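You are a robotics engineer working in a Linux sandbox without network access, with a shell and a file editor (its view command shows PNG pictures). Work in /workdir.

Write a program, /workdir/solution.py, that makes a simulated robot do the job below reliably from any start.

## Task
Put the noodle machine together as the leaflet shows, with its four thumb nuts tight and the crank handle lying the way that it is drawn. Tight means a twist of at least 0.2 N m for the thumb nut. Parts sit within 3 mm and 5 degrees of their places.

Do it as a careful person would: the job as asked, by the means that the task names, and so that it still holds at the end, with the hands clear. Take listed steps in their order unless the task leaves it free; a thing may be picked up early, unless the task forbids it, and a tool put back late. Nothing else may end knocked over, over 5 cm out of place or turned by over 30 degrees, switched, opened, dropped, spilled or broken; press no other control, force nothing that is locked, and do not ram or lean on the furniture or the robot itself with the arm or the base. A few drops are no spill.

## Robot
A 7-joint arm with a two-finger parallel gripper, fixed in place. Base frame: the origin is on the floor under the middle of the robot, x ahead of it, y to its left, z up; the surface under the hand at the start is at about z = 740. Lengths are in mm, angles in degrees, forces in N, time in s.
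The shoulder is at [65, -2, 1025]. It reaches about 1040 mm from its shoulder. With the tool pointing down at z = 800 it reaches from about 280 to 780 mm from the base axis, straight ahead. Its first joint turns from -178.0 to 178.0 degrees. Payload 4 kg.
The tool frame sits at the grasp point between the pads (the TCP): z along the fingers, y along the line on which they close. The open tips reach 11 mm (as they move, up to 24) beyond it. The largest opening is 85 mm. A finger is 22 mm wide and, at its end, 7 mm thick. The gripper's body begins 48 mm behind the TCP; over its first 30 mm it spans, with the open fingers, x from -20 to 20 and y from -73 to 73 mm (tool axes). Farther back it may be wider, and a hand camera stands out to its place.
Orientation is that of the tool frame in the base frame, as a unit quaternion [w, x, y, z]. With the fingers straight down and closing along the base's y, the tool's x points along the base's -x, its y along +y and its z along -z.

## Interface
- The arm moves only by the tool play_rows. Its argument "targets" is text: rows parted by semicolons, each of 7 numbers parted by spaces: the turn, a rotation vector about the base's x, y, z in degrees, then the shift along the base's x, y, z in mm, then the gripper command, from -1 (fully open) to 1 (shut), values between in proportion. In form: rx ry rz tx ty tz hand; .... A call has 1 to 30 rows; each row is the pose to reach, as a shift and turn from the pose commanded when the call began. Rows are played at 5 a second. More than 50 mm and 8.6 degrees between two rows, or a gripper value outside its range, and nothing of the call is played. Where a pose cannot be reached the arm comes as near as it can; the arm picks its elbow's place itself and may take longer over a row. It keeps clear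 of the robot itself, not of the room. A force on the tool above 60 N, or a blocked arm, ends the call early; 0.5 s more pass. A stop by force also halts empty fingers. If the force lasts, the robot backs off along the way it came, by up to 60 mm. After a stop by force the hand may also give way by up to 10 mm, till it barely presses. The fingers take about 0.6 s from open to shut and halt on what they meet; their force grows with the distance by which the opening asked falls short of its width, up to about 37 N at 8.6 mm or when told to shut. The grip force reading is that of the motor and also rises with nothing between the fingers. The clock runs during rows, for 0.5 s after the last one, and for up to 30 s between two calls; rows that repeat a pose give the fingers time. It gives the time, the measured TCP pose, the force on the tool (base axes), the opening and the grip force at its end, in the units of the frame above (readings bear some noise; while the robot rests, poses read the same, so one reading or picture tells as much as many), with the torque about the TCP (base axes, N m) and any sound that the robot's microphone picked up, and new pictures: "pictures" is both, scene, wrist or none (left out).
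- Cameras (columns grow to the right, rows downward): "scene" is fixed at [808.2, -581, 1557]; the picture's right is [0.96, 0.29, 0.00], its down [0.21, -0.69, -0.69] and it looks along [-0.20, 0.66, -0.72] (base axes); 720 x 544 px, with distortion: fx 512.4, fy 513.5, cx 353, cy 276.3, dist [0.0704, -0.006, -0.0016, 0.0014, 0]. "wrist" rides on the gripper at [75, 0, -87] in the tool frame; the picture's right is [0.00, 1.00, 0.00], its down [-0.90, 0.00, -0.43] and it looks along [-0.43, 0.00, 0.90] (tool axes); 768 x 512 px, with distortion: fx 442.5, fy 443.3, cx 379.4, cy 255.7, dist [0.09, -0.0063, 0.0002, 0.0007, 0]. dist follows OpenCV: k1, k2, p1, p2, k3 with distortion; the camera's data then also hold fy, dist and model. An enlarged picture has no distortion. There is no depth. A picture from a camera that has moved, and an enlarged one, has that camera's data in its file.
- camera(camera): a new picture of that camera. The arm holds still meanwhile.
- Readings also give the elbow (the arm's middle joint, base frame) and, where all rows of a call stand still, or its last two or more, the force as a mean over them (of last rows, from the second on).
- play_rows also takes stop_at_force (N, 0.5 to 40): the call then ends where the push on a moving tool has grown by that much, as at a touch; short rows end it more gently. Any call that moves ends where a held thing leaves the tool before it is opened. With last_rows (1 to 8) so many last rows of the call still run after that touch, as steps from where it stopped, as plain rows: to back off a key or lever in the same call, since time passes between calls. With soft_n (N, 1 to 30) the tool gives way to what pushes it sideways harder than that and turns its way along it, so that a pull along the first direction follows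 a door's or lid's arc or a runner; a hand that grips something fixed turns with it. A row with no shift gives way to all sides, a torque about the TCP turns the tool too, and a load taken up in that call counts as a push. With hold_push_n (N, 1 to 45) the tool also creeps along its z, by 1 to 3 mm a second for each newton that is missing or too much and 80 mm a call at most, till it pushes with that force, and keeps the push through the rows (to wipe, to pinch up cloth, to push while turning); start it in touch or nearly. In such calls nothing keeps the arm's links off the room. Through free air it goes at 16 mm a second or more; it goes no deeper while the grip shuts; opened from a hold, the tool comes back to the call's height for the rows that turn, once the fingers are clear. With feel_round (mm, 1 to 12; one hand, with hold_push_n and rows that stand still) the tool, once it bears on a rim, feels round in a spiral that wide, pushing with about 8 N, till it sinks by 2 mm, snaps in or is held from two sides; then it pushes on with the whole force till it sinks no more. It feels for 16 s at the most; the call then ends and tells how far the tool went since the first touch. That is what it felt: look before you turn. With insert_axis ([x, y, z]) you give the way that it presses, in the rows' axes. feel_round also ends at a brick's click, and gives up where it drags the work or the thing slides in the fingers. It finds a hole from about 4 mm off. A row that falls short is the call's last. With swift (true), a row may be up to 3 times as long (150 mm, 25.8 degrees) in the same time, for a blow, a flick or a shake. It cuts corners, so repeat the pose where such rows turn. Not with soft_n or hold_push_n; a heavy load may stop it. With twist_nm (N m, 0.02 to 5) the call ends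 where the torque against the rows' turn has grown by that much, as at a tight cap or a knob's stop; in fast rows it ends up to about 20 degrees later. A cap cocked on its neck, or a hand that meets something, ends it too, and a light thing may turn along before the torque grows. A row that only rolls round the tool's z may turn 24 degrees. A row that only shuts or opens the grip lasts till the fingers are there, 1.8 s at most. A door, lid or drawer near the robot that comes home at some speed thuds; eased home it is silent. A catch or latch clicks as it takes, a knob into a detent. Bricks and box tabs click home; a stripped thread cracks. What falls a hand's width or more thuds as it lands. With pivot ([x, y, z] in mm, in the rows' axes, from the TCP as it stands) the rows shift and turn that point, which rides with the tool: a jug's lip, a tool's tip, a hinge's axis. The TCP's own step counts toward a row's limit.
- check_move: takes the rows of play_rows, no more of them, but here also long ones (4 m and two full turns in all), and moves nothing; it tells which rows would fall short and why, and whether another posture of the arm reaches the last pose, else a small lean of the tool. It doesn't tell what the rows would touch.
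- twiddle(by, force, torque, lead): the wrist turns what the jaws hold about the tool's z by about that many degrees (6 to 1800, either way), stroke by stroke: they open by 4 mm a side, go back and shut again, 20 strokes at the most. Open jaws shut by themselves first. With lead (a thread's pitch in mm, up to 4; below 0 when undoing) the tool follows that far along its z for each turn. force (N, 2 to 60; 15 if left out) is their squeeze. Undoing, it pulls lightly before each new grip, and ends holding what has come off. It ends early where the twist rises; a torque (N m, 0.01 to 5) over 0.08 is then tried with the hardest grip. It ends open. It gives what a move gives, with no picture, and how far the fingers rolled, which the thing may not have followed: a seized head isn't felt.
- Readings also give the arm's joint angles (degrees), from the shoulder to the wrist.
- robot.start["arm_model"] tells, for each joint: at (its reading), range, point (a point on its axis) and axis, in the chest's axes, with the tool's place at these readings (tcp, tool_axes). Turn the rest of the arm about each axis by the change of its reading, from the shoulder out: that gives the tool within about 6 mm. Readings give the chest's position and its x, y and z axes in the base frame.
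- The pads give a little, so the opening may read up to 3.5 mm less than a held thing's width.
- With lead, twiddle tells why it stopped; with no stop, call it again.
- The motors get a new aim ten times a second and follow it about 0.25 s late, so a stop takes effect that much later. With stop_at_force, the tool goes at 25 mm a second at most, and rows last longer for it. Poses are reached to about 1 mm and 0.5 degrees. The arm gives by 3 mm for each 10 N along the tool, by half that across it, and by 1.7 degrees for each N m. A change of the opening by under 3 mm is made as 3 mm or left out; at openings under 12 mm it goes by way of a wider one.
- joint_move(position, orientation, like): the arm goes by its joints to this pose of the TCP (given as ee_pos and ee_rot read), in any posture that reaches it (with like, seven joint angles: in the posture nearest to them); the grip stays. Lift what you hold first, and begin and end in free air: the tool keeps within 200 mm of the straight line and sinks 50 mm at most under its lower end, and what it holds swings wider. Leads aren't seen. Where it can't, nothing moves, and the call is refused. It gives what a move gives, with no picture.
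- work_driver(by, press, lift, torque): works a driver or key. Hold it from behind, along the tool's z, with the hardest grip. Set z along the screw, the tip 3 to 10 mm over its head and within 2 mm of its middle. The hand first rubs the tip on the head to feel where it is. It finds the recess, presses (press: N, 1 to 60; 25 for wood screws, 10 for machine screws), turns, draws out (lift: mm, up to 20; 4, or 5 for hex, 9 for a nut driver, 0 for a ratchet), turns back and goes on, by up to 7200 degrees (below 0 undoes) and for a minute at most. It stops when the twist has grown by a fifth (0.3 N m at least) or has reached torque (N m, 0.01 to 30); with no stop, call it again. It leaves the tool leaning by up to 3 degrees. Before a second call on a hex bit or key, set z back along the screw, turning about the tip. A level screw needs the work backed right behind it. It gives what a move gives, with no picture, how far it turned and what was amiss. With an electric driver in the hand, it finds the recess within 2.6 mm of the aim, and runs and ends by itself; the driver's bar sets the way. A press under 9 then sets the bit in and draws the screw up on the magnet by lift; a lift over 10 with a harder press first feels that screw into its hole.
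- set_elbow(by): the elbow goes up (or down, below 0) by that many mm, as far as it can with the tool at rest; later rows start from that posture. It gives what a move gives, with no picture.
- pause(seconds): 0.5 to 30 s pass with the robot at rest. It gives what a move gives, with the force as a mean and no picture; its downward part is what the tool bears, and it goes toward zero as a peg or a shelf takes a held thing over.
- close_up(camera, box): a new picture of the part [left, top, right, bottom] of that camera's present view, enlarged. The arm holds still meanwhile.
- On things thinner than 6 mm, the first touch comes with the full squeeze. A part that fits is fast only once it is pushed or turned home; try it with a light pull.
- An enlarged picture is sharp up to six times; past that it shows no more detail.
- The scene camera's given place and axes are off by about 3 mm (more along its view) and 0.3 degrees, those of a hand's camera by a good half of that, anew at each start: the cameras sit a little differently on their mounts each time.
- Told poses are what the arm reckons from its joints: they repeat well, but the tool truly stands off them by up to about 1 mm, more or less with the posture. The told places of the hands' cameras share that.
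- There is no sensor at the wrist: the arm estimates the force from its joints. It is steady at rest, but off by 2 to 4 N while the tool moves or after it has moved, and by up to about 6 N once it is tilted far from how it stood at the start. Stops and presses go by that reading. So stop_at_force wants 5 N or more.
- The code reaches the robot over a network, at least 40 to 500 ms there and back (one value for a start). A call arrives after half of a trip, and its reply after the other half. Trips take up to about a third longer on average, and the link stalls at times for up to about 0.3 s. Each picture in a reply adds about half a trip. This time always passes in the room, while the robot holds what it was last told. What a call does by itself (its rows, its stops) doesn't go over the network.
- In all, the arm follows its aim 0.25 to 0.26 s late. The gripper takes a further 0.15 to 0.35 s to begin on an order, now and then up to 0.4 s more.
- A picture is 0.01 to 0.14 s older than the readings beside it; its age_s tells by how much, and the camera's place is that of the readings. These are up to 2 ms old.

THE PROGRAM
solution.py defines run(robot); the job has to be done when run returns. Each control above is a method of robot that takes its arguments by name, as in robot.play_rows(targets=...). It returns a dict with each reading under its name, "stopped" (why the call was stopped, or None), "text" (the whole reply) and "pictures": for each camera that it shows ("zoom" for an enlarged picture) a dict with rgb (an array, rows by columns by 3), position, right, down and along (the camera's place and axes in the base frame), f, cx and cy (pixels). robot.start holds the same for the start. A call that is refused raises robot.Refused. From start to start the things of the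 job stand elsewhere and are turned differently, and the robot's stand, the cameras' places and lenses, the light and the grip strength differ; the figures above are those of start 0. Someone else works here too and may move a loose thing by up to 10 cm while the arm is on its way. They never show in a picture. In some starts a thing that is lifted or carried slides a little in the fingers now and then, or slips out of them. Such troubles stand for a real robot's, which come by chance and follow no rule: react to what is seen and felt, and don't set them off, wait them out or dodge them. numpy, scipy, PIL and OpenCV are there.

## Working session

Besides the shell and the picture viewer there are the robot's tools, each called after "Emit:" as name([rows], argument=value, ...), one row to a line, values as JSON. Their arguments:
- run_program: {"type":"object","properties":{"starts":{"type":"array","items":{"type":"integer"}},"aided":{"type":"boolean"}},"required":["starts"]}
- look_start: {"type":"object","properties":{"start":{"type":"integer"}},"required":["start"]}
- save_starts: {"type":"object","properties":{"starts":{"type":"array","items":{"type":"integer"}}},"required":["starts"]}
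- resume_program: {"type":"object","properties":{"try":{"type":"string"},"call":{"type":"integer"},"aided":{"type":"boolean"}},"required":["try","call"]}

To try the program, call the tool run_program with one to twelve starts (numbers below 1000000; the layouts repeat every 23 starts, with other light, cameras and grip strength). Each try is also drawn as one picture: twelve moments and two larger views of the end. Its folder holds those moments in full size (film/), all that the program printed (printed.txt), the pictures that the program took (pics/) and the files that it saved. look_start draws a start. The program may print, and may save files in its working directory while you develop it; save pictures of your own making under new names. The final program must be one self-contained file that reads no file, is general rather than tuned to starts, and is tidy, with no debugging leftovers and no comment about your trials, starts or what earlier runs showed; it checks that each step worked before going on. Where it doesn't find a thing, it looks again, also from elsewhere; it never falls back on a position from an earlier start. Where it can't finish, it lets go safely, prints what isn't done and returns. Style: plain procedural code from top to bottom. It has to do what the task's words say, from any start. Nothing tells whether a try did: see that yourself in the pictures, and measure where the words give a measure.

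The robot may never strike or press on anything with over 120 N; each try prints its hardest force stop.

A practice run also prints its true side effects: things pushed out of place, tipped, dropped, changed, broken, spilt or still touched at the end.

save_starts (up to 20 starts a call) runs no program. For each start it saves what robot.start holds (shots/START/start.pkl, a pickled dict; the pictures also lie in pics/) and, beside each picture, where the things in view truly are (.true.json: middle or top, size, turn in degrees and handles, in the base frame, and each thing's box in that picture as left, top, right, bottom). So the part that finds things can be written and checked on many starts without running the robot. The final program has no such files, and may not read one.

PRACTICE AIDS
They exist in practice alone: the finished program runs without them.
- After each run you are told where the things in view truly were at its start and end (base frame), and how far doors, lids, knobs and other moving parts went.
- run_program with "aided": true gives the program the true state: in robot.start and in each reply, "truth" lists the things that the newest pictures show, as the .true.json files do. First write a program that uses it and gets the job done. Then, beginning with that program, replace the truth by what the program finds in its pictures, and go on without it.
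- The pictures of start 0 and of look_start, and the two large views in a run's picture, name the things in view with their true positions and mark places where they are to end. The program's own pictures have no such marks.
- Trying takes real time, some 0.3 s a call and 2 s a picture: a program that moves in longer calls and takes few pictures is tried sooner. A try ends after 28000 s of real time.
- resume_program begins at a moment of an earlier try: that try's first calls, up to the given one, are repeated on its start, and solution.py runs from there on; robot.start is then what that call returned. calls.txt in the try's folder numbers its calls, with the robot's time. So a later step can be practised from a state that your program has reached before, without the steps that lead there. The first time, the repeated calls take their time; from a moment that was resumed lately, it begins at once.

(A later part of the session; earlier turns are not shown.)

Emit:
run_program(starts=[136,131,137,118,124,129,115,117,120,127,132,134])

```text
start 136: the program ran to its end; ended at 2164 s after 670 calls; force stops 0; side effects: none; picture: runs/030_start136/film.png
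truly, at the start (base frame, mm): noodle machine frame middle [643.0, 272.0, 806.0], turned 46.0 degrees; bearing block middle [527.0, 155.0, 759.0], turned 133.0 degrees; bearing block middle [451.0, 135.0, 759.0], turned 137.0 degrees; bearing block middle [701.0, 76.0, 759.0], turned -57.0 degrees; bearing block middle [673.0, -38.0, 759.0], turned 63.0 degrees; smooth roller middle [320.0, 314.0, 764.0], turned 46.0 degrees; ribbed roller middle [412.0, 412.0, 762.0], turned -135.0 degrees; clamp bar middle [803.0, -140.0, 745.0], turned 15.0 degrees; smooth roller middle [369.0, 363.0, 764.0], turned 46.0 degrees; ribbed roller middle [451.0, 451.0, 762.0], turned -135.0 degrees; clamp bar middle [720.0, -95.0, 745.0], turned -172.0 degrees; noodle catcher middle [870.0, -42.0, 758.0], turned -45.0 degrees; finger guard middle [544.0, 519.0, 752.0], turned -13.0 degrees; feed chute middle [991.0, 3.0, 752.0], turned 150.0 degrees; crank handle middle [817.0, 150.0, 749.0], turned -36.0 degrees; thumb nut middle [473.0, 190.0, 747.0], turned 57.0 degrees
truly, at the end (base frame, mm): noodle machine frame middle [615.0, 280.0, 806.0], turned 58.0 degrees; bearing block middle [636.0, 335.0, 830.0], turned 58.0 degrees; bearing block middle [557.0, 207.0, 791.0], turned 58.0 degrees; bearing block middle [557.0, 207.0, 830.0], turned -122.0 degrees; bearing block middle [637.0, 335.0, 791.0], turned 58.0 degrees; smooth roller middle [600.0, 275.0, 798.0], turned 149.0 degrees; ribbed roller middle [667.0, 227.0, 788.0], turned -32.0 degrees; clamp bar middle [636.0, 335.0, 856.0], turned 58.0 degrees; smooth roller middle [598.0, 274.0, 837.0], turned 149.0 degrees; ribbed roller middle [645.0, 240.0, 788.0], turned 148.0 degrees; clamp bar middle [556.0, 208.0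, 856.0], turned -122.0 degrees; noodle catcher middle [663.0, 228.0, 772.0], turned 58.0 degrees; finger guard middle [681.0, 217.0, 826.0], turned 58.0 degrees; feed chute middle [536.0, 310.0, 822.0], turned -122.0 degrees; crank handle middle [704.0, 382.0, 795.0], turned 58.0 degrees; thumb nut middle [536.0, 221.0, 868.0], turned -110.0 degrees
thumb nut: the fingers missed the thumb nut
The noodle machine is put together.

start 131: the program ran to its end; ended at 1925 s after 641 calls; force stops 0; side effects: none; picture: runs/030_start131/film.png
truly, at the start (base frame, mm): noodle machine frame middle [568.0, 395.0, 806.0], turned 136.0 degrees; bearing block middle [355.0, 435.0, 759.0], turned -114.0 degrees; bearing block middle [462.0, 210.0, 759.0], turned -158.0 degrees; bearing block middle [597.0, 124.0, 759.0], turned 31.0 degrees; bearing block middle [614.0, 60.0, 759.0], turned 162.0 degrees; smooth roller middle [203.0, 500.0, 764.0], turned 38.0 degrees; ribbed roller middle [308.0, 583.0, 762.0], turned -144.0 degrees; clamp bar middle [702.0, 33.0, 745.0], turned 23.0 degrees; smooth roller middle [259.0, 542.0, 764.0], turned 38.0 degrees; ribbed roller middle [353.0, 617.0, 762.0], turned -144.0 degrees; clamp bar middle [742.0, 305.0, 745.0], turned -77.0 degrees; noodle catcher middle [782.0, 101.0, 758.0], turned -40.0 degrees; finger guard middle [487.0, 780.0, 752.0], turned 128.0 degrees; feed chute middle [847.0, 198.0, 752.0], turned -38.0 degrees; crank handle middle [657.0, 217.0, 749.0], turned -145.0 degrees; thumb nut middle [510.0, 178.0, 747.0], turned -79.0 degrees
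truly, at the end (base frame, mm): noodle machine frame middle [568.0, 395.0, 806.0], turned 136.0 degrees; bearing block middle [519.0, 427.0, 791.0], turned -44.0 degrees; bearing block middle [518.0, 427.0, 830.0], turned 136.0 degrees; bearing block middle [628.0, 324.0, 791.0], turned 137.0 degrees; bearing block middle [627.0, 323.0, 830.0], turned 136.0 degrees; smooth roller middle [570.0, 379.0, 798.0], turned -133.0 degrees; ribbed roller middle [630.0, 435.0, 788.0], turned 46.0 degrees; clamp bar middle [627.0, 324.0, 856.0], turned -43.0 degrees; smooth roller middle [570.0, 377.0, 837.0], turned -133.0 degrees; ribbed roller middle [612.0, 417.0, 788.0], turned -134.0 degrees; clamp bar middle [518.0, 426.0, 856.0], turned -45.0 degrees; noodle catcher middle [628.0, 433.0, 772.0], turned 137.0 degrees; finger guard middle [641.0, 448.0, 826.0], turned 137.0 degrees; feed chute middle [523.0, 323.0, 822.0], turned -43.0 degrees; crank handle middle [486.0, 502.0, 795.0], turned 136.0 degrees; thumb nut middle [535.0, 444.0, 868.0], turned 137.0 degrees
bearing block: the fingers missed the bearing block
bearing block: the arm was stopped on its way
bearing block: the arm was stopped on its way
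The noodle machine is put together.

start 137: the program ran to its end; ended at 1706 s after 626 calls; force stops 0; side effects: none; picture: runs/030_start137/film.png
truly, at the start (base frame, mm): noodle machine frame middle [689.0, -91.0, 806.0], turned -88.0 degrees; bearing block middle [467.0, -43.0, 759.0], turned 158.0 degrees; bearing block middle [751.0, -311.0, 759.0], turned 156.0 degrees; bearing block middle [515.0, -301.0, 759.0], turned -141.0 degrees; bearing block middle [715.0, -247.0, 759.0], turned 10.0 degrees; smooth roller middle [487.0, 229.0, 764.0], turned 1.0 degrees; ribbed roller middle [621.0, 234.0, 762.0], turned -180.0 degrees; clamp bar middle [490.0, -395.0, 745.0], turned -146.0 degrees; smooth roller middle [557.0, 230.0, 764.0], turned 1.0 degrees; ribbed roller middle [677.0, 235.0, 762.0], turned -180.0 degrees; clamp bar middle [501.0, -507.0, 745.0], turned 179.0 degrees; noodle catcher middle [619.0, -438.0, 758.0], turned -85.0 degrees; finger guard middle [839.0, 158.0, 752.0], turned 147.0 degrees; feed chute middle [748.0, -523.0, 752.0], turned 101.0 degrees; crank handle middle [622.0, -290.0, 749.0], turned 25.0 degrees; thumb nut middle [516.0, -107.0, 747.0], turned 28.0 degrees
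truly, at the end (base frame, mm): noodle machine frame middle [689.0, -91.0, 806.0], turned -88.0 degrees; bearing block middle [697.0, 2.0, 791.0], turned 92.0 degrees; bearing block middle [702.0, -148.0, 830.0], turned 92.0 degrees; bearing block middle [702.0, -148.0, 791.0], turned -88.0 degrees; bearing block middle [698.0, 2.0, 830.0], turned 92.0 degrees; smooth roller middle [699.0, -77.0, 798.0], turned 2.0 degrees; ribbed roller middle [616.0, -75.0, 788.0], turned -178.0 degrees; clamp bar middle [702.0, -148.0, 856.0], turned 92.0 degrees; smooth roller middle [700.0, -77.0, 837.0], turned 2.0 degrees; ribbed roller middle [643.0, -74.0, 788.0], turned -178.0 degrees; clamp bar middle [697.0, 2.0, 856.0], turned -88.0 degrees; noodle catcher middle [621.0, -75.0, 772.0], turned -89.0 degrees; finger guard middle [600.0, -75.0, 826.0], turned 91.0 degrees; feed chute middle [772.0, -70.0, 822.0], turned 92.0 degrees; crank handle middle [672.0, -225.0, 795.0], turned -88.0 degrees; thumb nut middle [722.0, 3.0, 868.0], turned 15.0 degrees
smooth roller: the smooth roller slipped out of the fingers
The noodle machine is put together.

start 118: the program ran to its end; ended at 1817 s after 583 calls; force stops 0; side effects: none; picture: runs/030_start118/film.png
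truly, at the start (base frame, mm): noodle machine frame middle [393.0, 411.0, 806.0], turned -45.0 degrees; bearing block middle [567.0, 289.0, 759.0], turned -165.0 degrees; bearing block middle [280.0, 256.0, 759.0], turned 29.0 degrees; bearing block middle [547.0, 65.0, 759.0], turned 76.0 degrees; bearing block middle [580.0, 352.0, 759.0], turned -147.0 degrees; smooth roller middle [65.0, 470.0, 764.0], turned 44.0 degrees; ribbed roller middle [160.0, 565.0, 762.0], turned -137.0 degrees; clamp bar middle [410.0, 127.0, 745.0], turned 180.0 degrees; smooth roller middle [116.0, 518.0, 764.0], turned 44.0 degrees; ribbed roller middle [201.0, 603.0, 762.0], turned -137.0 degrees; clamp bar middle [529.0, -16.0, 745.0], turned 41.0 degrees; noodle catcher middle [613.0, 145.0, 758.0], turned -26.0 degrees; finger guard middle [315.0, 763.0, 752.0], turned -78.0 degrees; feed chute middle [703.0, 226.0, 752.0], turned -38.0 degrees; crank handle middle [476.0, 229.0, 749.0], turned 118.0 degrees; thumb nut middle [496.0, 619.0, 747.0], turned 110.0 degrees
truly, at the end (base frame, mm): noodle machine frame middle [393.0, 411.0, 806.0], turned -45.0 degrees; bearing block middle [335.0, 484.0, 791.0], turned -45.0 degrees; bearing block middle [442.0, 378.0, 830.0], turned -45.0 degrees; bearing block middle [335.0, 485.0, 830.0], turned 135.0 degrees; bearing block middle [441.0, 378.0, 791.0], turned -45.0 degrees; smooth roller middle [391.0, 428.0, 798.0], turned 46.0 degrees; ribbed roller middle [330.0, 373.0, 788.0], turned -135.0 degrees; clamp bar middle [442.0, 379.0, 856.0], turned 135.0 degrees; smooth roller middle [392.0, 428.0, 837.0], turned 46.0 degrees; ribbed roller middle [348.0, 391.0, 788.0], turned 45.0 degrees; clamp bar middle [336.0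, 485.0, 856.0], turned 135.0 degrees; noodle catcher middle [333.0, 374.0, 772.0], turned -45.0 degrees; finger guard middle [318.0, 361.0, 826.0], turned -45.0 degrees; feed chute middle [440.0, 482.0, 822.0], turned -45.0 degrees; crank handle middle [473.0, 302.0, 795.0], turned -45.0 degrees; thumb nut middle [459.0, 396.0, 868.0], turned 51.0 degrees
The noodle machine is put together.

start 124: the program ran to its end; ended at 2517 s after 1023 calls; force stops 1, the hardest at 67 N; side effects: none; picture: runs/030_start124/film.png
truly, at the start (base frame, mm): noodle machine frame middle [570.0, 235.0, 806.0], turned -45.0 degrees; bearing block middle [538.0, 41.0, 759.0], turned -78.0 degrees; bearing block middle [563.0, -17.0, 759.0], turned -37.0 degrees; bearing block middle [380.0, 193.0, 759.0], turned 99.0 degrees; bearing block middle [629.0, -107.0, 759.0], turned -35.0 degrees; smooth roller middle [237.0, 338.0, 764.0], turned 33.0 degrees; ribbed roller middle [349.0, 413.0, 762.0], turned -148.0 degrees; clamp bar middle [892.0, 58.0, 745.0], turned -51.0 degrees; smooth roller middle [296.0, 375.0, 764.0], turned 33.0 degrees; ribbed roller middle [396.0, 442.0, 762.0], turned -148.0 degrees; clamp bar middle [739.0, -147.0, 745.0], turned -142.0 degrees; noodle catcher middle [804.0, -45.0, 758.0], turned -14.0 degrees; finger guard middle [491.0, 554.0, 752.0], turned -72.0 degrees; feed chute middle [764.0, 114.0, 752.0], turned 44.0 degrees; crank handle middle [649.0, 8.0, 749.0], turned -45.0 degrees; thumb nut middle [573.0, 454.0, 747.0], turned -94.0 degrees
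truly, at the end (base frame, mm): noodle machine frame middle [570.0, 235.0, 806.0], turned -45.0 degrees; bearing block middle [512.0, 308.0, 830.0], turned -45.0 degrees; bearing block middle [512.0, 308.0, 791.0], turned -45.0 degrees; smooth roller middle [569.0, 252.0, 798.0], turned 46.0 degrees; smooth roller middle [568.0, 252.0, 837.0], turned 46.0 degrees; clamp bar middle [513.0, 308.0, 856.0], turned 135.0 degrees; noodle catcher middle [509.0, 199.0, 772.0], turned -45.0 degrees; finger guard middle [491.0, 554.0, 752.0], turned -72.0 degrees; feed chute middle [801.0, -49.0, 752.0], turned 20.0 degrees; crank handle middle [649.0, 8.0, 749.0], turned -45.0 degrees; thumb nut middle [259.0, 231.0, 753.0], turned 6.0 degrees; thumb nut middle [530.0, 325.0, 868.0], turned 55.0 degrees; thumb nut middle [495.0, 290.0, 868.0], turned 52.0 degrees; leaflet middle [901.0, 279.0, 873.0], turned -45.0 degrees; drip hood middle [896.0, -245.0, 757.0], turned -45.0 degrees; steamer tier middle [1090.0, -191.0, 754.0], turned -45.0 degrees
thumb nut: the thumb nut slipped out of the fingers
thumb nut: there is no way to bring the thumb nut to its place
thumb nut: there is no way to bring the thumb nut to its place
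thumb nut: there is no way to bring the thumb nut to its place
thumb nut: there is no way to bring the thumb nut to its place
thumb nut: there is no way to bring the thumb nut to its place
thumb nut: the thumb nut is not where it was
thumb nut: the thumb nut is not where it was
thumb nut: the thumb nut is not where it was
thumb nut: the thumb nut is not where it was
thumb nut: the thumb nut is not where it was
thumb nut: there is no way to bring the thumb nut to its place
thumb nut: the thumb nut is not where it was
thumb nut: the fingers missed the thumb nut
thumb nut: the thumb nut is not where it was
Not done: thumb nut, finger guard, feed chute, crank handle

start 129: the program ran to its end; ended at 1185 s after 437 calls; force stops 0; side effects: none; picture: runs/030_start129/film.png
truly, at the start (base frame, mm): noodle machine frame middle [563.0, 355.0, 806.0], turned -43.0 degrees; bearing block middle [618.0, 20.0, 759.0], turned -146.0 degrees; bearing block middle [758.0, 83.0, 759.0], turned -121.0 degrees; bearing block middle [794.0, 14.0, 759.0], turned 98.0 degrees; bearing block middle [544.0, 137.0, 759.0], turned 80.0 degrees; smooth roller middle [268.0, 383.0, 764.0], turned 50.0 degrees; ribbed roller middle [353.0, 488.0, 762.0], turned -131.0 degrees; clamp bar middle [774.0, -85.0, 745.0], turned -57.0 degrees; smooth roller middle [314.0, 436.0, 764.0], turned 50.0 degrees; ribbed roller middle [390.0, 530.0, 762.0], turned -131.0 degrees; clamp bar middle [711.0, -28.0, 745.0], turned 5.0 degrees; noodle catcher middle [957.0, 38.0, 758.0], turned -75.0 degrees; finger guard middle [586.0, 566.0, 752.0], turned 136.0 degrees; feed chute middle [801.0, 236.0, 752.0], turned -50.0 degrees; crank handle middle [663.0, 140.0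, 749.0], turned -36.0 degrees; thumb nut middle [487.0, 567.0, 747.0], turned -9.0 degrees
truly, at the end (base frame, mm): noodle machine frame middle [563.0, 355.0, 806.0], turned -43.0 degrees; bearing block middle [618.0, 20.0, 759.0], turned -146.0 degrees; bearing block middle [758.0, 83.0, 759.0], turned -121.0 degrees; bearing block middle [794.0, 14.0, 759.0], turned 98.0 degrees; bearing block middle [544.0, 137.0, 759.0], turned 80.0 degrees; smooth roller middle [268.0, 383.0, 764.0], turned 50.0 degrees; clamp bar middle [774.0, -85.0, 745.0], turned -57.0 degrees; smooth roller middle [314.0, 436.0, 764.0], turned 50.0 degrees; clamp bar middle [711.0, -28.0, 745.0], turned 5.0 degrees; noodle catcher middle [957.0, 38.0, 758.0], turned -75.0 degrees; finger guard middle [586.0, 566.0, 752.0], turned 136.0 degrees; feed chute middle [801.0, 236.0, 752.0], turned -50.0 degrees; crank handle middle [663.0, 140.0, 749.0], turned -36.0 degrees; thumb nut middle [487.0, 567.0, 747.0], turned -9.0 degrees; thumb nut middle [481.0, 152.0, 747.0], turned 77.0 degrees; thumb nut middle [413.0, 248.0, 747.0], turned -55.0 degrees
catcher: there is no way to bring the catcher to its place
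catcher: there is no way to bring the catcher to its place
catcher: there is no way to bring the catcher to its place
catcher: there is no way to bring the catcher to its place
catcher: there is no way to bring the catcher to its place
catcher: there is no way to bring the catcher to its place
catcher: there is no way to bring the catcher to its place
catcher: there is no way to bring the catcher to its place
catcher: there is no way to bring the catcher to its place
catcher: there is no way to bring the catcher to its place
catcher: there is no way to bring the catcher to its place
catcher: there is no way to bring the catcher to its place
Not done: catcher, ribbed roller, ribbed roller, bearing block, bearing block, smooth roller, bearing block, bearing block, smooth roller, clamp bar, clamp bar, thumb nut, thumb nut, thumb nut, thumb nut, finger guard, feed chute, crank handle

start 115: the program ran to its end; ended at 1798 s after 582 calls; force stops 0; side effects: none; picture: runs/030_start115/film.png
truly, at the start (base frame, mm): noodle machine frame middle [579.0, 223.0, 806.0], turned -44.0 degrees; bearing block middle [364.0, 197.0, 759.0], turned -43.0 degrees; bearing block middle [614.0, -15.0, 759.0], turned -134.0 degrees; bearing block middle [733.0, 114.0, 759.0], turned 13.0 degrees; bearing block middle [683.0, -116.0, 759.0], turned -151.0 degrees; smooth roller middle [290.0, 309.0, 764.0], turned 43.0 degrees; ribbed roller middle [388.0, 401.0, 762.0], turned -138.0 degrees; clamp bar middle [731.0, -183.0, 745.0], turned -54.0 degrees; smooth roller middle [342.0, 356.0, 764.0], turned 43.0 degrees; ribbed roller middle [429.0, 439.0, 762.0], turned -138.0 degrees; clamp bar middle [794.0, -214.0, 745.0], turned -28.0 degrees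; noodle catcher middle [824.0, -57.0, 758.0], turned -51.0 degrees; finger guard middle [607.0, 511.0, 752.0], turned 87.0 degrees; feed chute middle [881.0, 42.0, 752.0], turned -48.0 degrees; crank handle middle [694.0, 32.0, 749.0], turned -50.0 degrees; thumb nut middle [240.0, 258.0, 747.0], turned -57.0 degrees
truly, at the end (base frame, mm): noodle machine frame middle [579.0, 223.0, 806.0], turned -44.0 degrees; bearing block middle [627.0, 191.0, 830.0], turned -44.0 degrees; bearing block middle [520.0, 295.0, 791.0], turned -44.0 degrees; bearing block middle [520.0, 295.0, 830.0], turned 136.0 degrees; bearing block middle [627.0, 191.0, 791.0], turned -44.0 degrees; smooth roller middle [576.0, 240.0, 798.0], turned 47.0 degrees; ribbed roller middle [516.0, 183.0, 788.0], turned -134.0 degrees; clamp bar middle [520.0, 295.0, 856.0], turned -44.0 degrees; smooth roller middle [576.0, 240.0, 837.0], turned 47.0 degrees; ribbed roller middle [534.0, 202.0, 788.0], turned 46.0 degrees; clamp bar middle [628.0, 191.0, 856.0], turned -44.0 degrees; noodle catcher middle [519.0, 186.0, 772.0], turned -45.0 degrees; finger guard middle [504.0, 171.0, 826.0], turned -44.0 degrees; feed chute middle [625.0, 295.0, 822.0], turned -44.0 degrees; crank handle middle [660.0, 114.0, 795.0], turned -44.0 degrees; thumb nut middle [645.0, 208.0, 868.0], turned -112.0 degrees
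The noodle machine is put together.

start 117: the program ran to its end; ended at 1729 s after 592 calls; force stops 0; side effects: none; picture: runs/030_start117/film.png
truly, at the start (base frame, mm): noodle machine frame middle [523.0, 358.0, 806.0], turned -41.0 degrees; bearing block middle [513.0, 134.0, 759.0], turned -38.0 degrees; bearing block middle [477.0, 174.0, 759.0], turned -138.0 degrees; bearing block middle [599.0, 14.0, 759.0], turned 143.0 degrees; bearing block middle [543.0, 28.0, 759.0], turned 121.0 degrees; smooth roller middle [213.0, 420.0, 764.0], turned 46.0 degrees; ribbed roller middle [305.0, 518.0, 762.0], turned -135.0 degrees; clamp bar middle [670.0, -21.0, 745.0], turned 43.0 degrees; smooth roller middle [263.0, 470.0, 764.0], turned 46.0 degrees; ribbed roller middle [345.0, 557.0, 762.0], turned -135.0 degrees; clamp bar middle [710.0, -82.0, 745.0], turned -47.0 degrees; noodle catcher middle [779.0, 34.0, 758.0], turned -57.0 degrees; finger guard middle [511.0, 628.0, 752.0], turned 70.0 degrees; feed chute middle [830.0, 163.0, 752.0], turned -48.0 degrees; crank handle middle [652.0, 137.0, 749.0], turned -48.0 degrees; thumb nut middle [360.0, 279.0, 747.0], turned 157.0 degrees
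truly, at the end (base frame, mm): noodle machine frame middle [523.0, 358.0, 806.0], turned -41.0 degrees; bearing block middle [574.0, 329.0, 830.0], turned 139.0 degrees; smooth roller middle [520.0, 375.0, 798.0], turned 49.0 degrees; ribbed roller middle [462.0, 316.0, 788.0], turned -131.0 degrees; smooth roller middle [520.0, 375.0, 837.0], turned 50.0 degrees; ribbed roller middle [480.0, 334.0, 788.0], turned 49.0 degrees; clamp bar middle [574.0, 328.0, 856.0], turned -41.0 degrees; noodle catcher middle [466.0, 318.0, 772.0], turned -41.0 degrees; finger guard middle [451.0, 302.0, 826.0], turned -41.0 degrees; feed chute middle [565.0, 432.0, 822.0], turned -41.0 degrees; crank handle middle [610.0, 254.0, 795.0], turned -41.0 degrees; thumb nut middle [445.0, 409.0, 868.0], turned 110.0 degrees; thumb nut middle [558.0, 310.0, 868.0], turned 112.0 degrees; thumb nut middle [477.0, 446.0, 868.0], turned -140.0 degrees; thumb nut middle [590.0, 347.0, 868.0], turned 49.0 degrees; leaflet middle [886.0, 367.0, 873.0], turned -46.0 degrees
The noodle machine is put together.

start 120: the program ran to its end; ended at 1648 s after 565 calls; force stops 0; side effects: none; picture: runs/030_start120/film.png
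truly, at the start (base frame, mm): noodle machine frame middle [535.0, 270.0, 806.0], turned -45.0 degrees; bearing block middle [496.0, 62.0, 759.0], turned -90.0 degrees; bearing block middle [590.0, -88.0, 759.0], turned -26.0 degrees; bearing block middle [436.0, 129.0, 759.0], turned 90.0 degrees; bearing block middle [733.0, 165.0, 759.0], turned 141.0 degrees; smooth roller middle [205.0, 365.0, 764.0], turned 34.0 degrees; ribbed roller middle [315.0, 442.0, 762.0], turned -147.0 degrees; clamp bar middle [669.0, -47.0, 745.0], turned 175.0 degrees; smooth roller middle [263.0, 403.0, 764.0], turned 34.0 degrees; ribbed roller middle [361.0, 473.0, 762.0], turned -147.0 degrees; clamp bar middle [710.0, -155.0, 745.0], turned -76.0 degrees; noodle catcher middle [777.0, -13.0, 758.0], turned -43.0 degrees; finger guard middle [510.0, 612.0, 752.0], turned -62.0 degrees; feed chute middle [824.0, 92.0, 752.0], turned -43.0 degrees; crank handle middle [640.0, 85.0, 749.0], turned -45.0 degrees; thumb nut middle [363.0, 186.0, 747.0], turned 143.0 degrees
truly, at the end (base frame, mm): noodle machine frame middle [535.0, 270.0, 806.0], turned -45.0 degrees; bearing block middle [583.0, 237.0, 791.0], turned -45.0 degrees; bearing block middle [477.0, 343.0, 830.0], turned -45.0 degrees; bearing block middle [477.0, 343.0, 791.0], turned 135.0 degrees; bearing block middle [583.0, 237.0, 830.0], turned 135.0 degrees; smooth roller middle [533.0, 287.0, 798.0], turned 46.0 degrees; ribbed roller middle [472.0, 232.0, 788.0], turned -135.0 degrees; clamp bar middle [583.0, 237.0, 856.0], turned 135.0 degrees; smooth roller middle [533.0, 286.0, 837.0], turned 46.0 degrees; ribbed roller middle [489.0, 250.0, 788.0], turned 45.0 degrees; clamp bar middle [478.0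, 344.0, 856.0], turned 135.0 degrees; noodle catcher middle [474.0, 234.0, 772.0], turned -45.0 degrees; finger guard middle [459.0, 220.0, 826.0], turned -45.0 degrees; feed chute middle [582.0, 341.0, 822.0], turned -45.0 degrees; crank handle middle [614.0, 160.0, 795.0], turned -45.0 degrees; thumb nut middle [566.0, 220.0, 868.0], turned 111.0 degrees
The noodle machine is put together.

start 127: the program ran to its end; ended at 1753 s after 623 calls; force stops 0; side effects: none; picture: runs/030_start127/film.png
truly, at the start (base frame, mm): noodle machine frame middle [524.0, 446.0, 806.0], turned -54.0 degrees; bearing block middle [609.0, 227.0, 759.0], turned 8.0 degrees; bearing block middle [593.0, 73.0, 759.0], turned 127.0 degrees; bearing block middle [482.0, 239.0, 759.0], turned -136.0 degrees; bearing block middle [634.0, 127.0, 759.0], turned -83.0 degrees; smooth roller middle [187.0, 517.0, 764.0], turned 35.0 degrees; ribbed roller middle [296.0, 596.0, 762.0], turned -146.0 degrees; clamp bar middle [689.0, 247.0, 745.0], turned -3.0 degrees; smooth roller middle [245.0, 556.0, 764.0], turned 35.0 degrees; ribbed roller middle [342.0, 627.0, 762.0], turned -146.0 degrees; clamp bar middle [539.0, 180.0, 745.0], turned -132.0 degrees; noodle catcher middle [766.0, 144.0, 758.0], turned 151.0 degrees; finger guard middle [481.0, 746.0, 752.0], turned -56.0 degrees; feed chute middle [862.0, 227.0, 752.0], turned -32.0 degrees; crank handle middle [738.0, 327.0, 749.0], turned -47.0 degrees; thumb nut middle [379.0, 279.0, 747.0], turned 77.0 degrees
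truly, at the end (base frame, mm): noodle machine frame middle [524.0, 446.0, 806.0], turned -54.0 degrees; bearing block middle [567.0, 406.0, 791.0], turned 126.0 degrees; bearing block middle [567.0, 406.0, 830.0], turned 126.0 degrees; bearing block middle [478.0, 527.0, 791.0], turned -54.0 degrees; bearing block middle [478.0, 527.0, 830.0], turned -54.0 degrees; smooth roller middle [525.0, 464.0, 798.0], turned 37.0 degrees; ribbed roller middle [456.0, 417.0, 788.0], turned -144.0 degrees; clamp bar middle [567.0, 406.0, 856.0], turned 126.0 degrees; smooth roller middle [525.0, 463.0, 837.0], turned 37.0 degrees; ribbed roller middle [477.0, 432.0, 788.0], turned -144.0 degrees; clamp bar middle [479.0, 527.0, 856.0], turned -53.0 degrees; noodle catcher middle [459.0, 420.0, 772.0], turned -54.0 degrees; finger guard middle [443.0, 408.0, 826.0], turned -54.0 degrees; feed chute middle [580.0, 509.0, 822.0], turned -54.0 degrees; crank handle middle [586.0, 326.0, 795.0], turned -54.0 degrees; thumb nut middle [587.0, 420.0, 868.0], turned 13.0 degrees
catcher: the fingers missed the catcher
thumb nut: the thumb nut has turned too far in the fingers
The noodle machine is put together.

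start 132: the program ran to its end; ended at 1897 s after 586 calls; force stops 0; side effects: none; picture: runs/030_start132/film.png
truly, at the start (base frame, mm): noodle machine frame middle [535.0, 341.0, 806.0], turned -45.0 degrees; bearing block middle [691.0, 244.0, 759.0], turned -123.0 degrees; bearing block middle [532.0, 124.0, 759.0], turned -7.0 degrees; bearing block middle [345.0, 270.0, 759.0], turned 40.0 degrees; bearing block middle [743.0, 258.0, 759.0], turned 58.0 degrees; smooth roller middle [193.0, 447.0, 764.0], turned 49.0 degrees; ribbed roller middle [280.0, 550.0, 762.0], turned -132.0 degrees; clamp bar middle [586.0, 63.0, 745.0], turned 119.0 degrees; smooth roller middle [240.0, 499.0, 764.0], turned 49.0 degrees; ribbed roller middle [317.0, 591.0, 762.0], turned -132.0 degrees; clamp bar middle [699.0, -38.0, 745.0], turned 36.0 degrees; noodle catcher middle [783.0, 49.0, 758.0], turned -41.0 degrees; finger guard middle [439.0, 632.0, 752.0], turned 96.0 degrees; feed chute middle [860.0, 126.0, 752.0], turned -44.0 degrees; crank handle middle [649.0, 138.0, 749.0], turned -49.0 degrees; thumb nut middle [412.0, 250.0, 747.0], turned 136.0 degrees
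truly, at the end (base frame, mm): noodle machine frame middle [535.0, 341.0, 806.0], turned -45.0 degrees; bearing block middle [583.0, 308.0, 791.0], turned -45.0 degrees; bearing block middle [477.0, 414.0, 791.0], turned -45.0 degrees; bearing block middle [477.0, 414.0, 830.0], turned 135.0 degrees; bearing block middle [583.0, 308.0, 830.0], turned 135.0 degrees; smooth roller middle [532.0, 358.0, 798.0], turned 46.0 degrees; ribbed roller middle [471.0, 302.0, 788.0], turned -135.0 degrees; clamp bar middle [584.0, 308.0, 856.0], turned -45.0 degrees; smooth roller middle [533.0, 358.0, 837.0], turned 45.0 degrees; ribbed roller middle [489.0, 320.0, 788.0], turned 45.0 degrees; clamp bar middle [477.0, 415.0, 856.0], turned -45.0 degrees; noodle catcher middle [474.0, 306.0, 772.0], turned -45.0 degrees; finger guard middle [459.0, 290.0, 826.0], turned -45.0 degrees; feed chute middle [581.0, 412.0, 822.0], turned -45.0 degrees; crank handle middle [614.0, 231.0, 795.0], turned -45.0 degrees; thumb nut middle [460.0, 396.0, 868.0], turned 85.0 degrees
The noodle machine is put together.

start 134: the program ran to its end; ended at 1978 s after 594 calls; force stops 0; side effects: none; picture: runs/030_start134/film.png
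truly, at the start (base frame, mm): noodle machine frame middle [486.0, 333.0, 806.0], turned -48.0 degrees; bearing block middle [371.0, 220.0, 759.0], turned 34.0 degrees; bearing block middle [712.0, 278.0, 759.0], turned 16.0 degrees; bearing block middle [409.0, 178.0, 759.0], turned 103.0 degrees; bearing block middle [597.0, -14.0, 759.0], turned -123.0 degrees; smooth roller middle [172.0, 394.0, 764.0], turned 53.0 degrees; ribbed roller middle [250.0, 503.0, 762.0], turned -128.0 degrees; clamp bar middle [626.0, -66.0, 745.0], turned -53.0 degrees; smooth roller middle [214.0, 450.0, 764.0], turned 53.0 degrees; ribbed roller middle [284.0, 547.0, 762.0], turned -128.0 degrees; clamp bar middle [670.0, -110.0, 745.0], turned 119.0 degrees; noodle catcher middle [738.0, 21.0, 758.0], turned 139.0 degrees; finger guard middle [482.0, 620.0, 752.0], turned -171.0 degrees; feed chute middle [785.0, 167.0, 752.0], turned -33.0 degrees; crank handle middle [576.0, 115.0, 749.0], turned -64.0 degrees; thumb nut middle [435.0, 122.0, 747.0], turned 169.0 degrees
truly, at the end (base frame, mm): noodle machine frame middle [486.0, 333.0, 806.0], turned -48.0 degrees; bearing block middle [433.0, 409.0, 791.0], turned 132.0 degrees; bearing block middle [533.0, 297.0, 830.0], turned -48.0 degrees; bearing block middle [433.0, 409.0, 830.0], turned 132.0 degrees; bearing block middle [533.0, 298.0, 791.0], turned -49.0 degrees; smooth roller middle [486.0, 351.0, 798.0], turned 42.0 degrees; ribbed roller middle [421.0, 298.0, 788.0], turned -138.0 degrees; clamp bar middle [432.0, 409.0, 856.0], turned 132.0 degrees; smooth roller middle [485.0, 351.0, 837.0], turned 42.0 degrees; ribbed roller middle [440.0, 315.0, 788.0], turned -138.0 degrees; clamp bar middle [533.0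, 297.0, 856.0], turned -48.0 degrees; noodle catcher middle [425.0, 300.0, 772.0], turned -48.0 degrees; finger guard middle [409.0, 287.0, 826.0], turned 132.0 degrees; feed chute middle [536.0, 401.0, 822.0], turned -48.0 degrees; crank handle middle [560.0, 219.0, 795.0], turned -48.0 degrees; thumb nut middle [414.0, 393.0, 868.0], turned -159.0 degrees
The noodle machine is put together.
```

```bash
cd /workdir && ls runs/030_start129 runs/030_start124 && cat runs/030_start129/printed.txt | head -40 && head -60 runs/030_start129/calls.txt | cut -c1-220
```

```text
runs/030_start124:
calls.txt
film
film.png
pics
printed.txt
solution.py

runs/030_start129:
calls.txt
film
film.png
pics
printed.txt
solution.py
catcher: there is no way to bring the catcher to its place
catcher: there is no way to bring the catcher to its place
catcher: there is no way to bring the catcher to its place
catcher: there is no way to bring the catcher to its place
catcher: there is no way to bring the catcher to its place
catcher: there is no way to bring the catcher to its place
catcher: there is no way to bring the catcher to its place
catcher: there is no way to bring the catcher to its place
catcher: there is no way to bring the catcher to its place
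catcher: there is no way to bring the catcher to its place
catcher: there is no way to bring the catcher to its place
catcher: there is no way to bring the catcher to its place
Not done: catcher, ribbed roller, ribbed roller, bearing block, bearing block, smooth roller, bearing block, bearing block, smooth roller, clamp bar, clamp bar, thumb nut, thumb nut, thumb nut, thumb nut, finger guard, feed chute, crank handle
1 4.5 s play_rows
2 5.0 s camera
3 8.1 s play_rows
4 8.6 s camera
5 11.6 s play_rows
6 12.0 s camera
7 14.6 s play_rows
8 15.0 s camera
9 18.4 s play_rows
10 18.9 s camera
11 22.8 s play_rows
12 23.3 s camera
13 41.0 s play_rows
14 41.4 s camera
15 45.6 s play_rows
16 46.0 s camera
17 51.0 s play_rows
18 51.4 s camera
19 81.3 s play_rows
20 81.7 s camera
21 82.4 s close_up
22 86.6 s play_rows
23 87.0 s camera
24 87.7 s close_up
25 92.5 s play_rows
26 93.0 s camera
27 93.7 s close_up
28 97.9 s play_rows
29 98.3 s camera
30 99.0 s close_up
31 102.9 s play_rows
32 103.4 s camera
33 104.0 s close_up
34 108.2 s play_rows
35 108.6 s camera
36 109.3 s close_up
37 113.4 s play_rows
38 113.8 s camera
39 114.5 s close_up
40 118.8 s play_rows
41 119.2 s camera
42 119.9 s close_up
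43 125.7 s play_rows
44 130.4 s play_rows
45 131.9 s play_rows
46 132.4 s camera
47 136.2 s play_rows
48 136.6 s camera
49 141.8 s play_rows
50 143.3 s play_rows
51 143.8 s camera
52 165.1 s play_rows
53 168.7 s play_rows
54 169.1 s camera
55 172.9 s play_rows
56 173.2 s camera
57 178.3 s play_rows
58 180.1 s play_rows
59 182.2 s set_elbow
60 182.7 s camera
```

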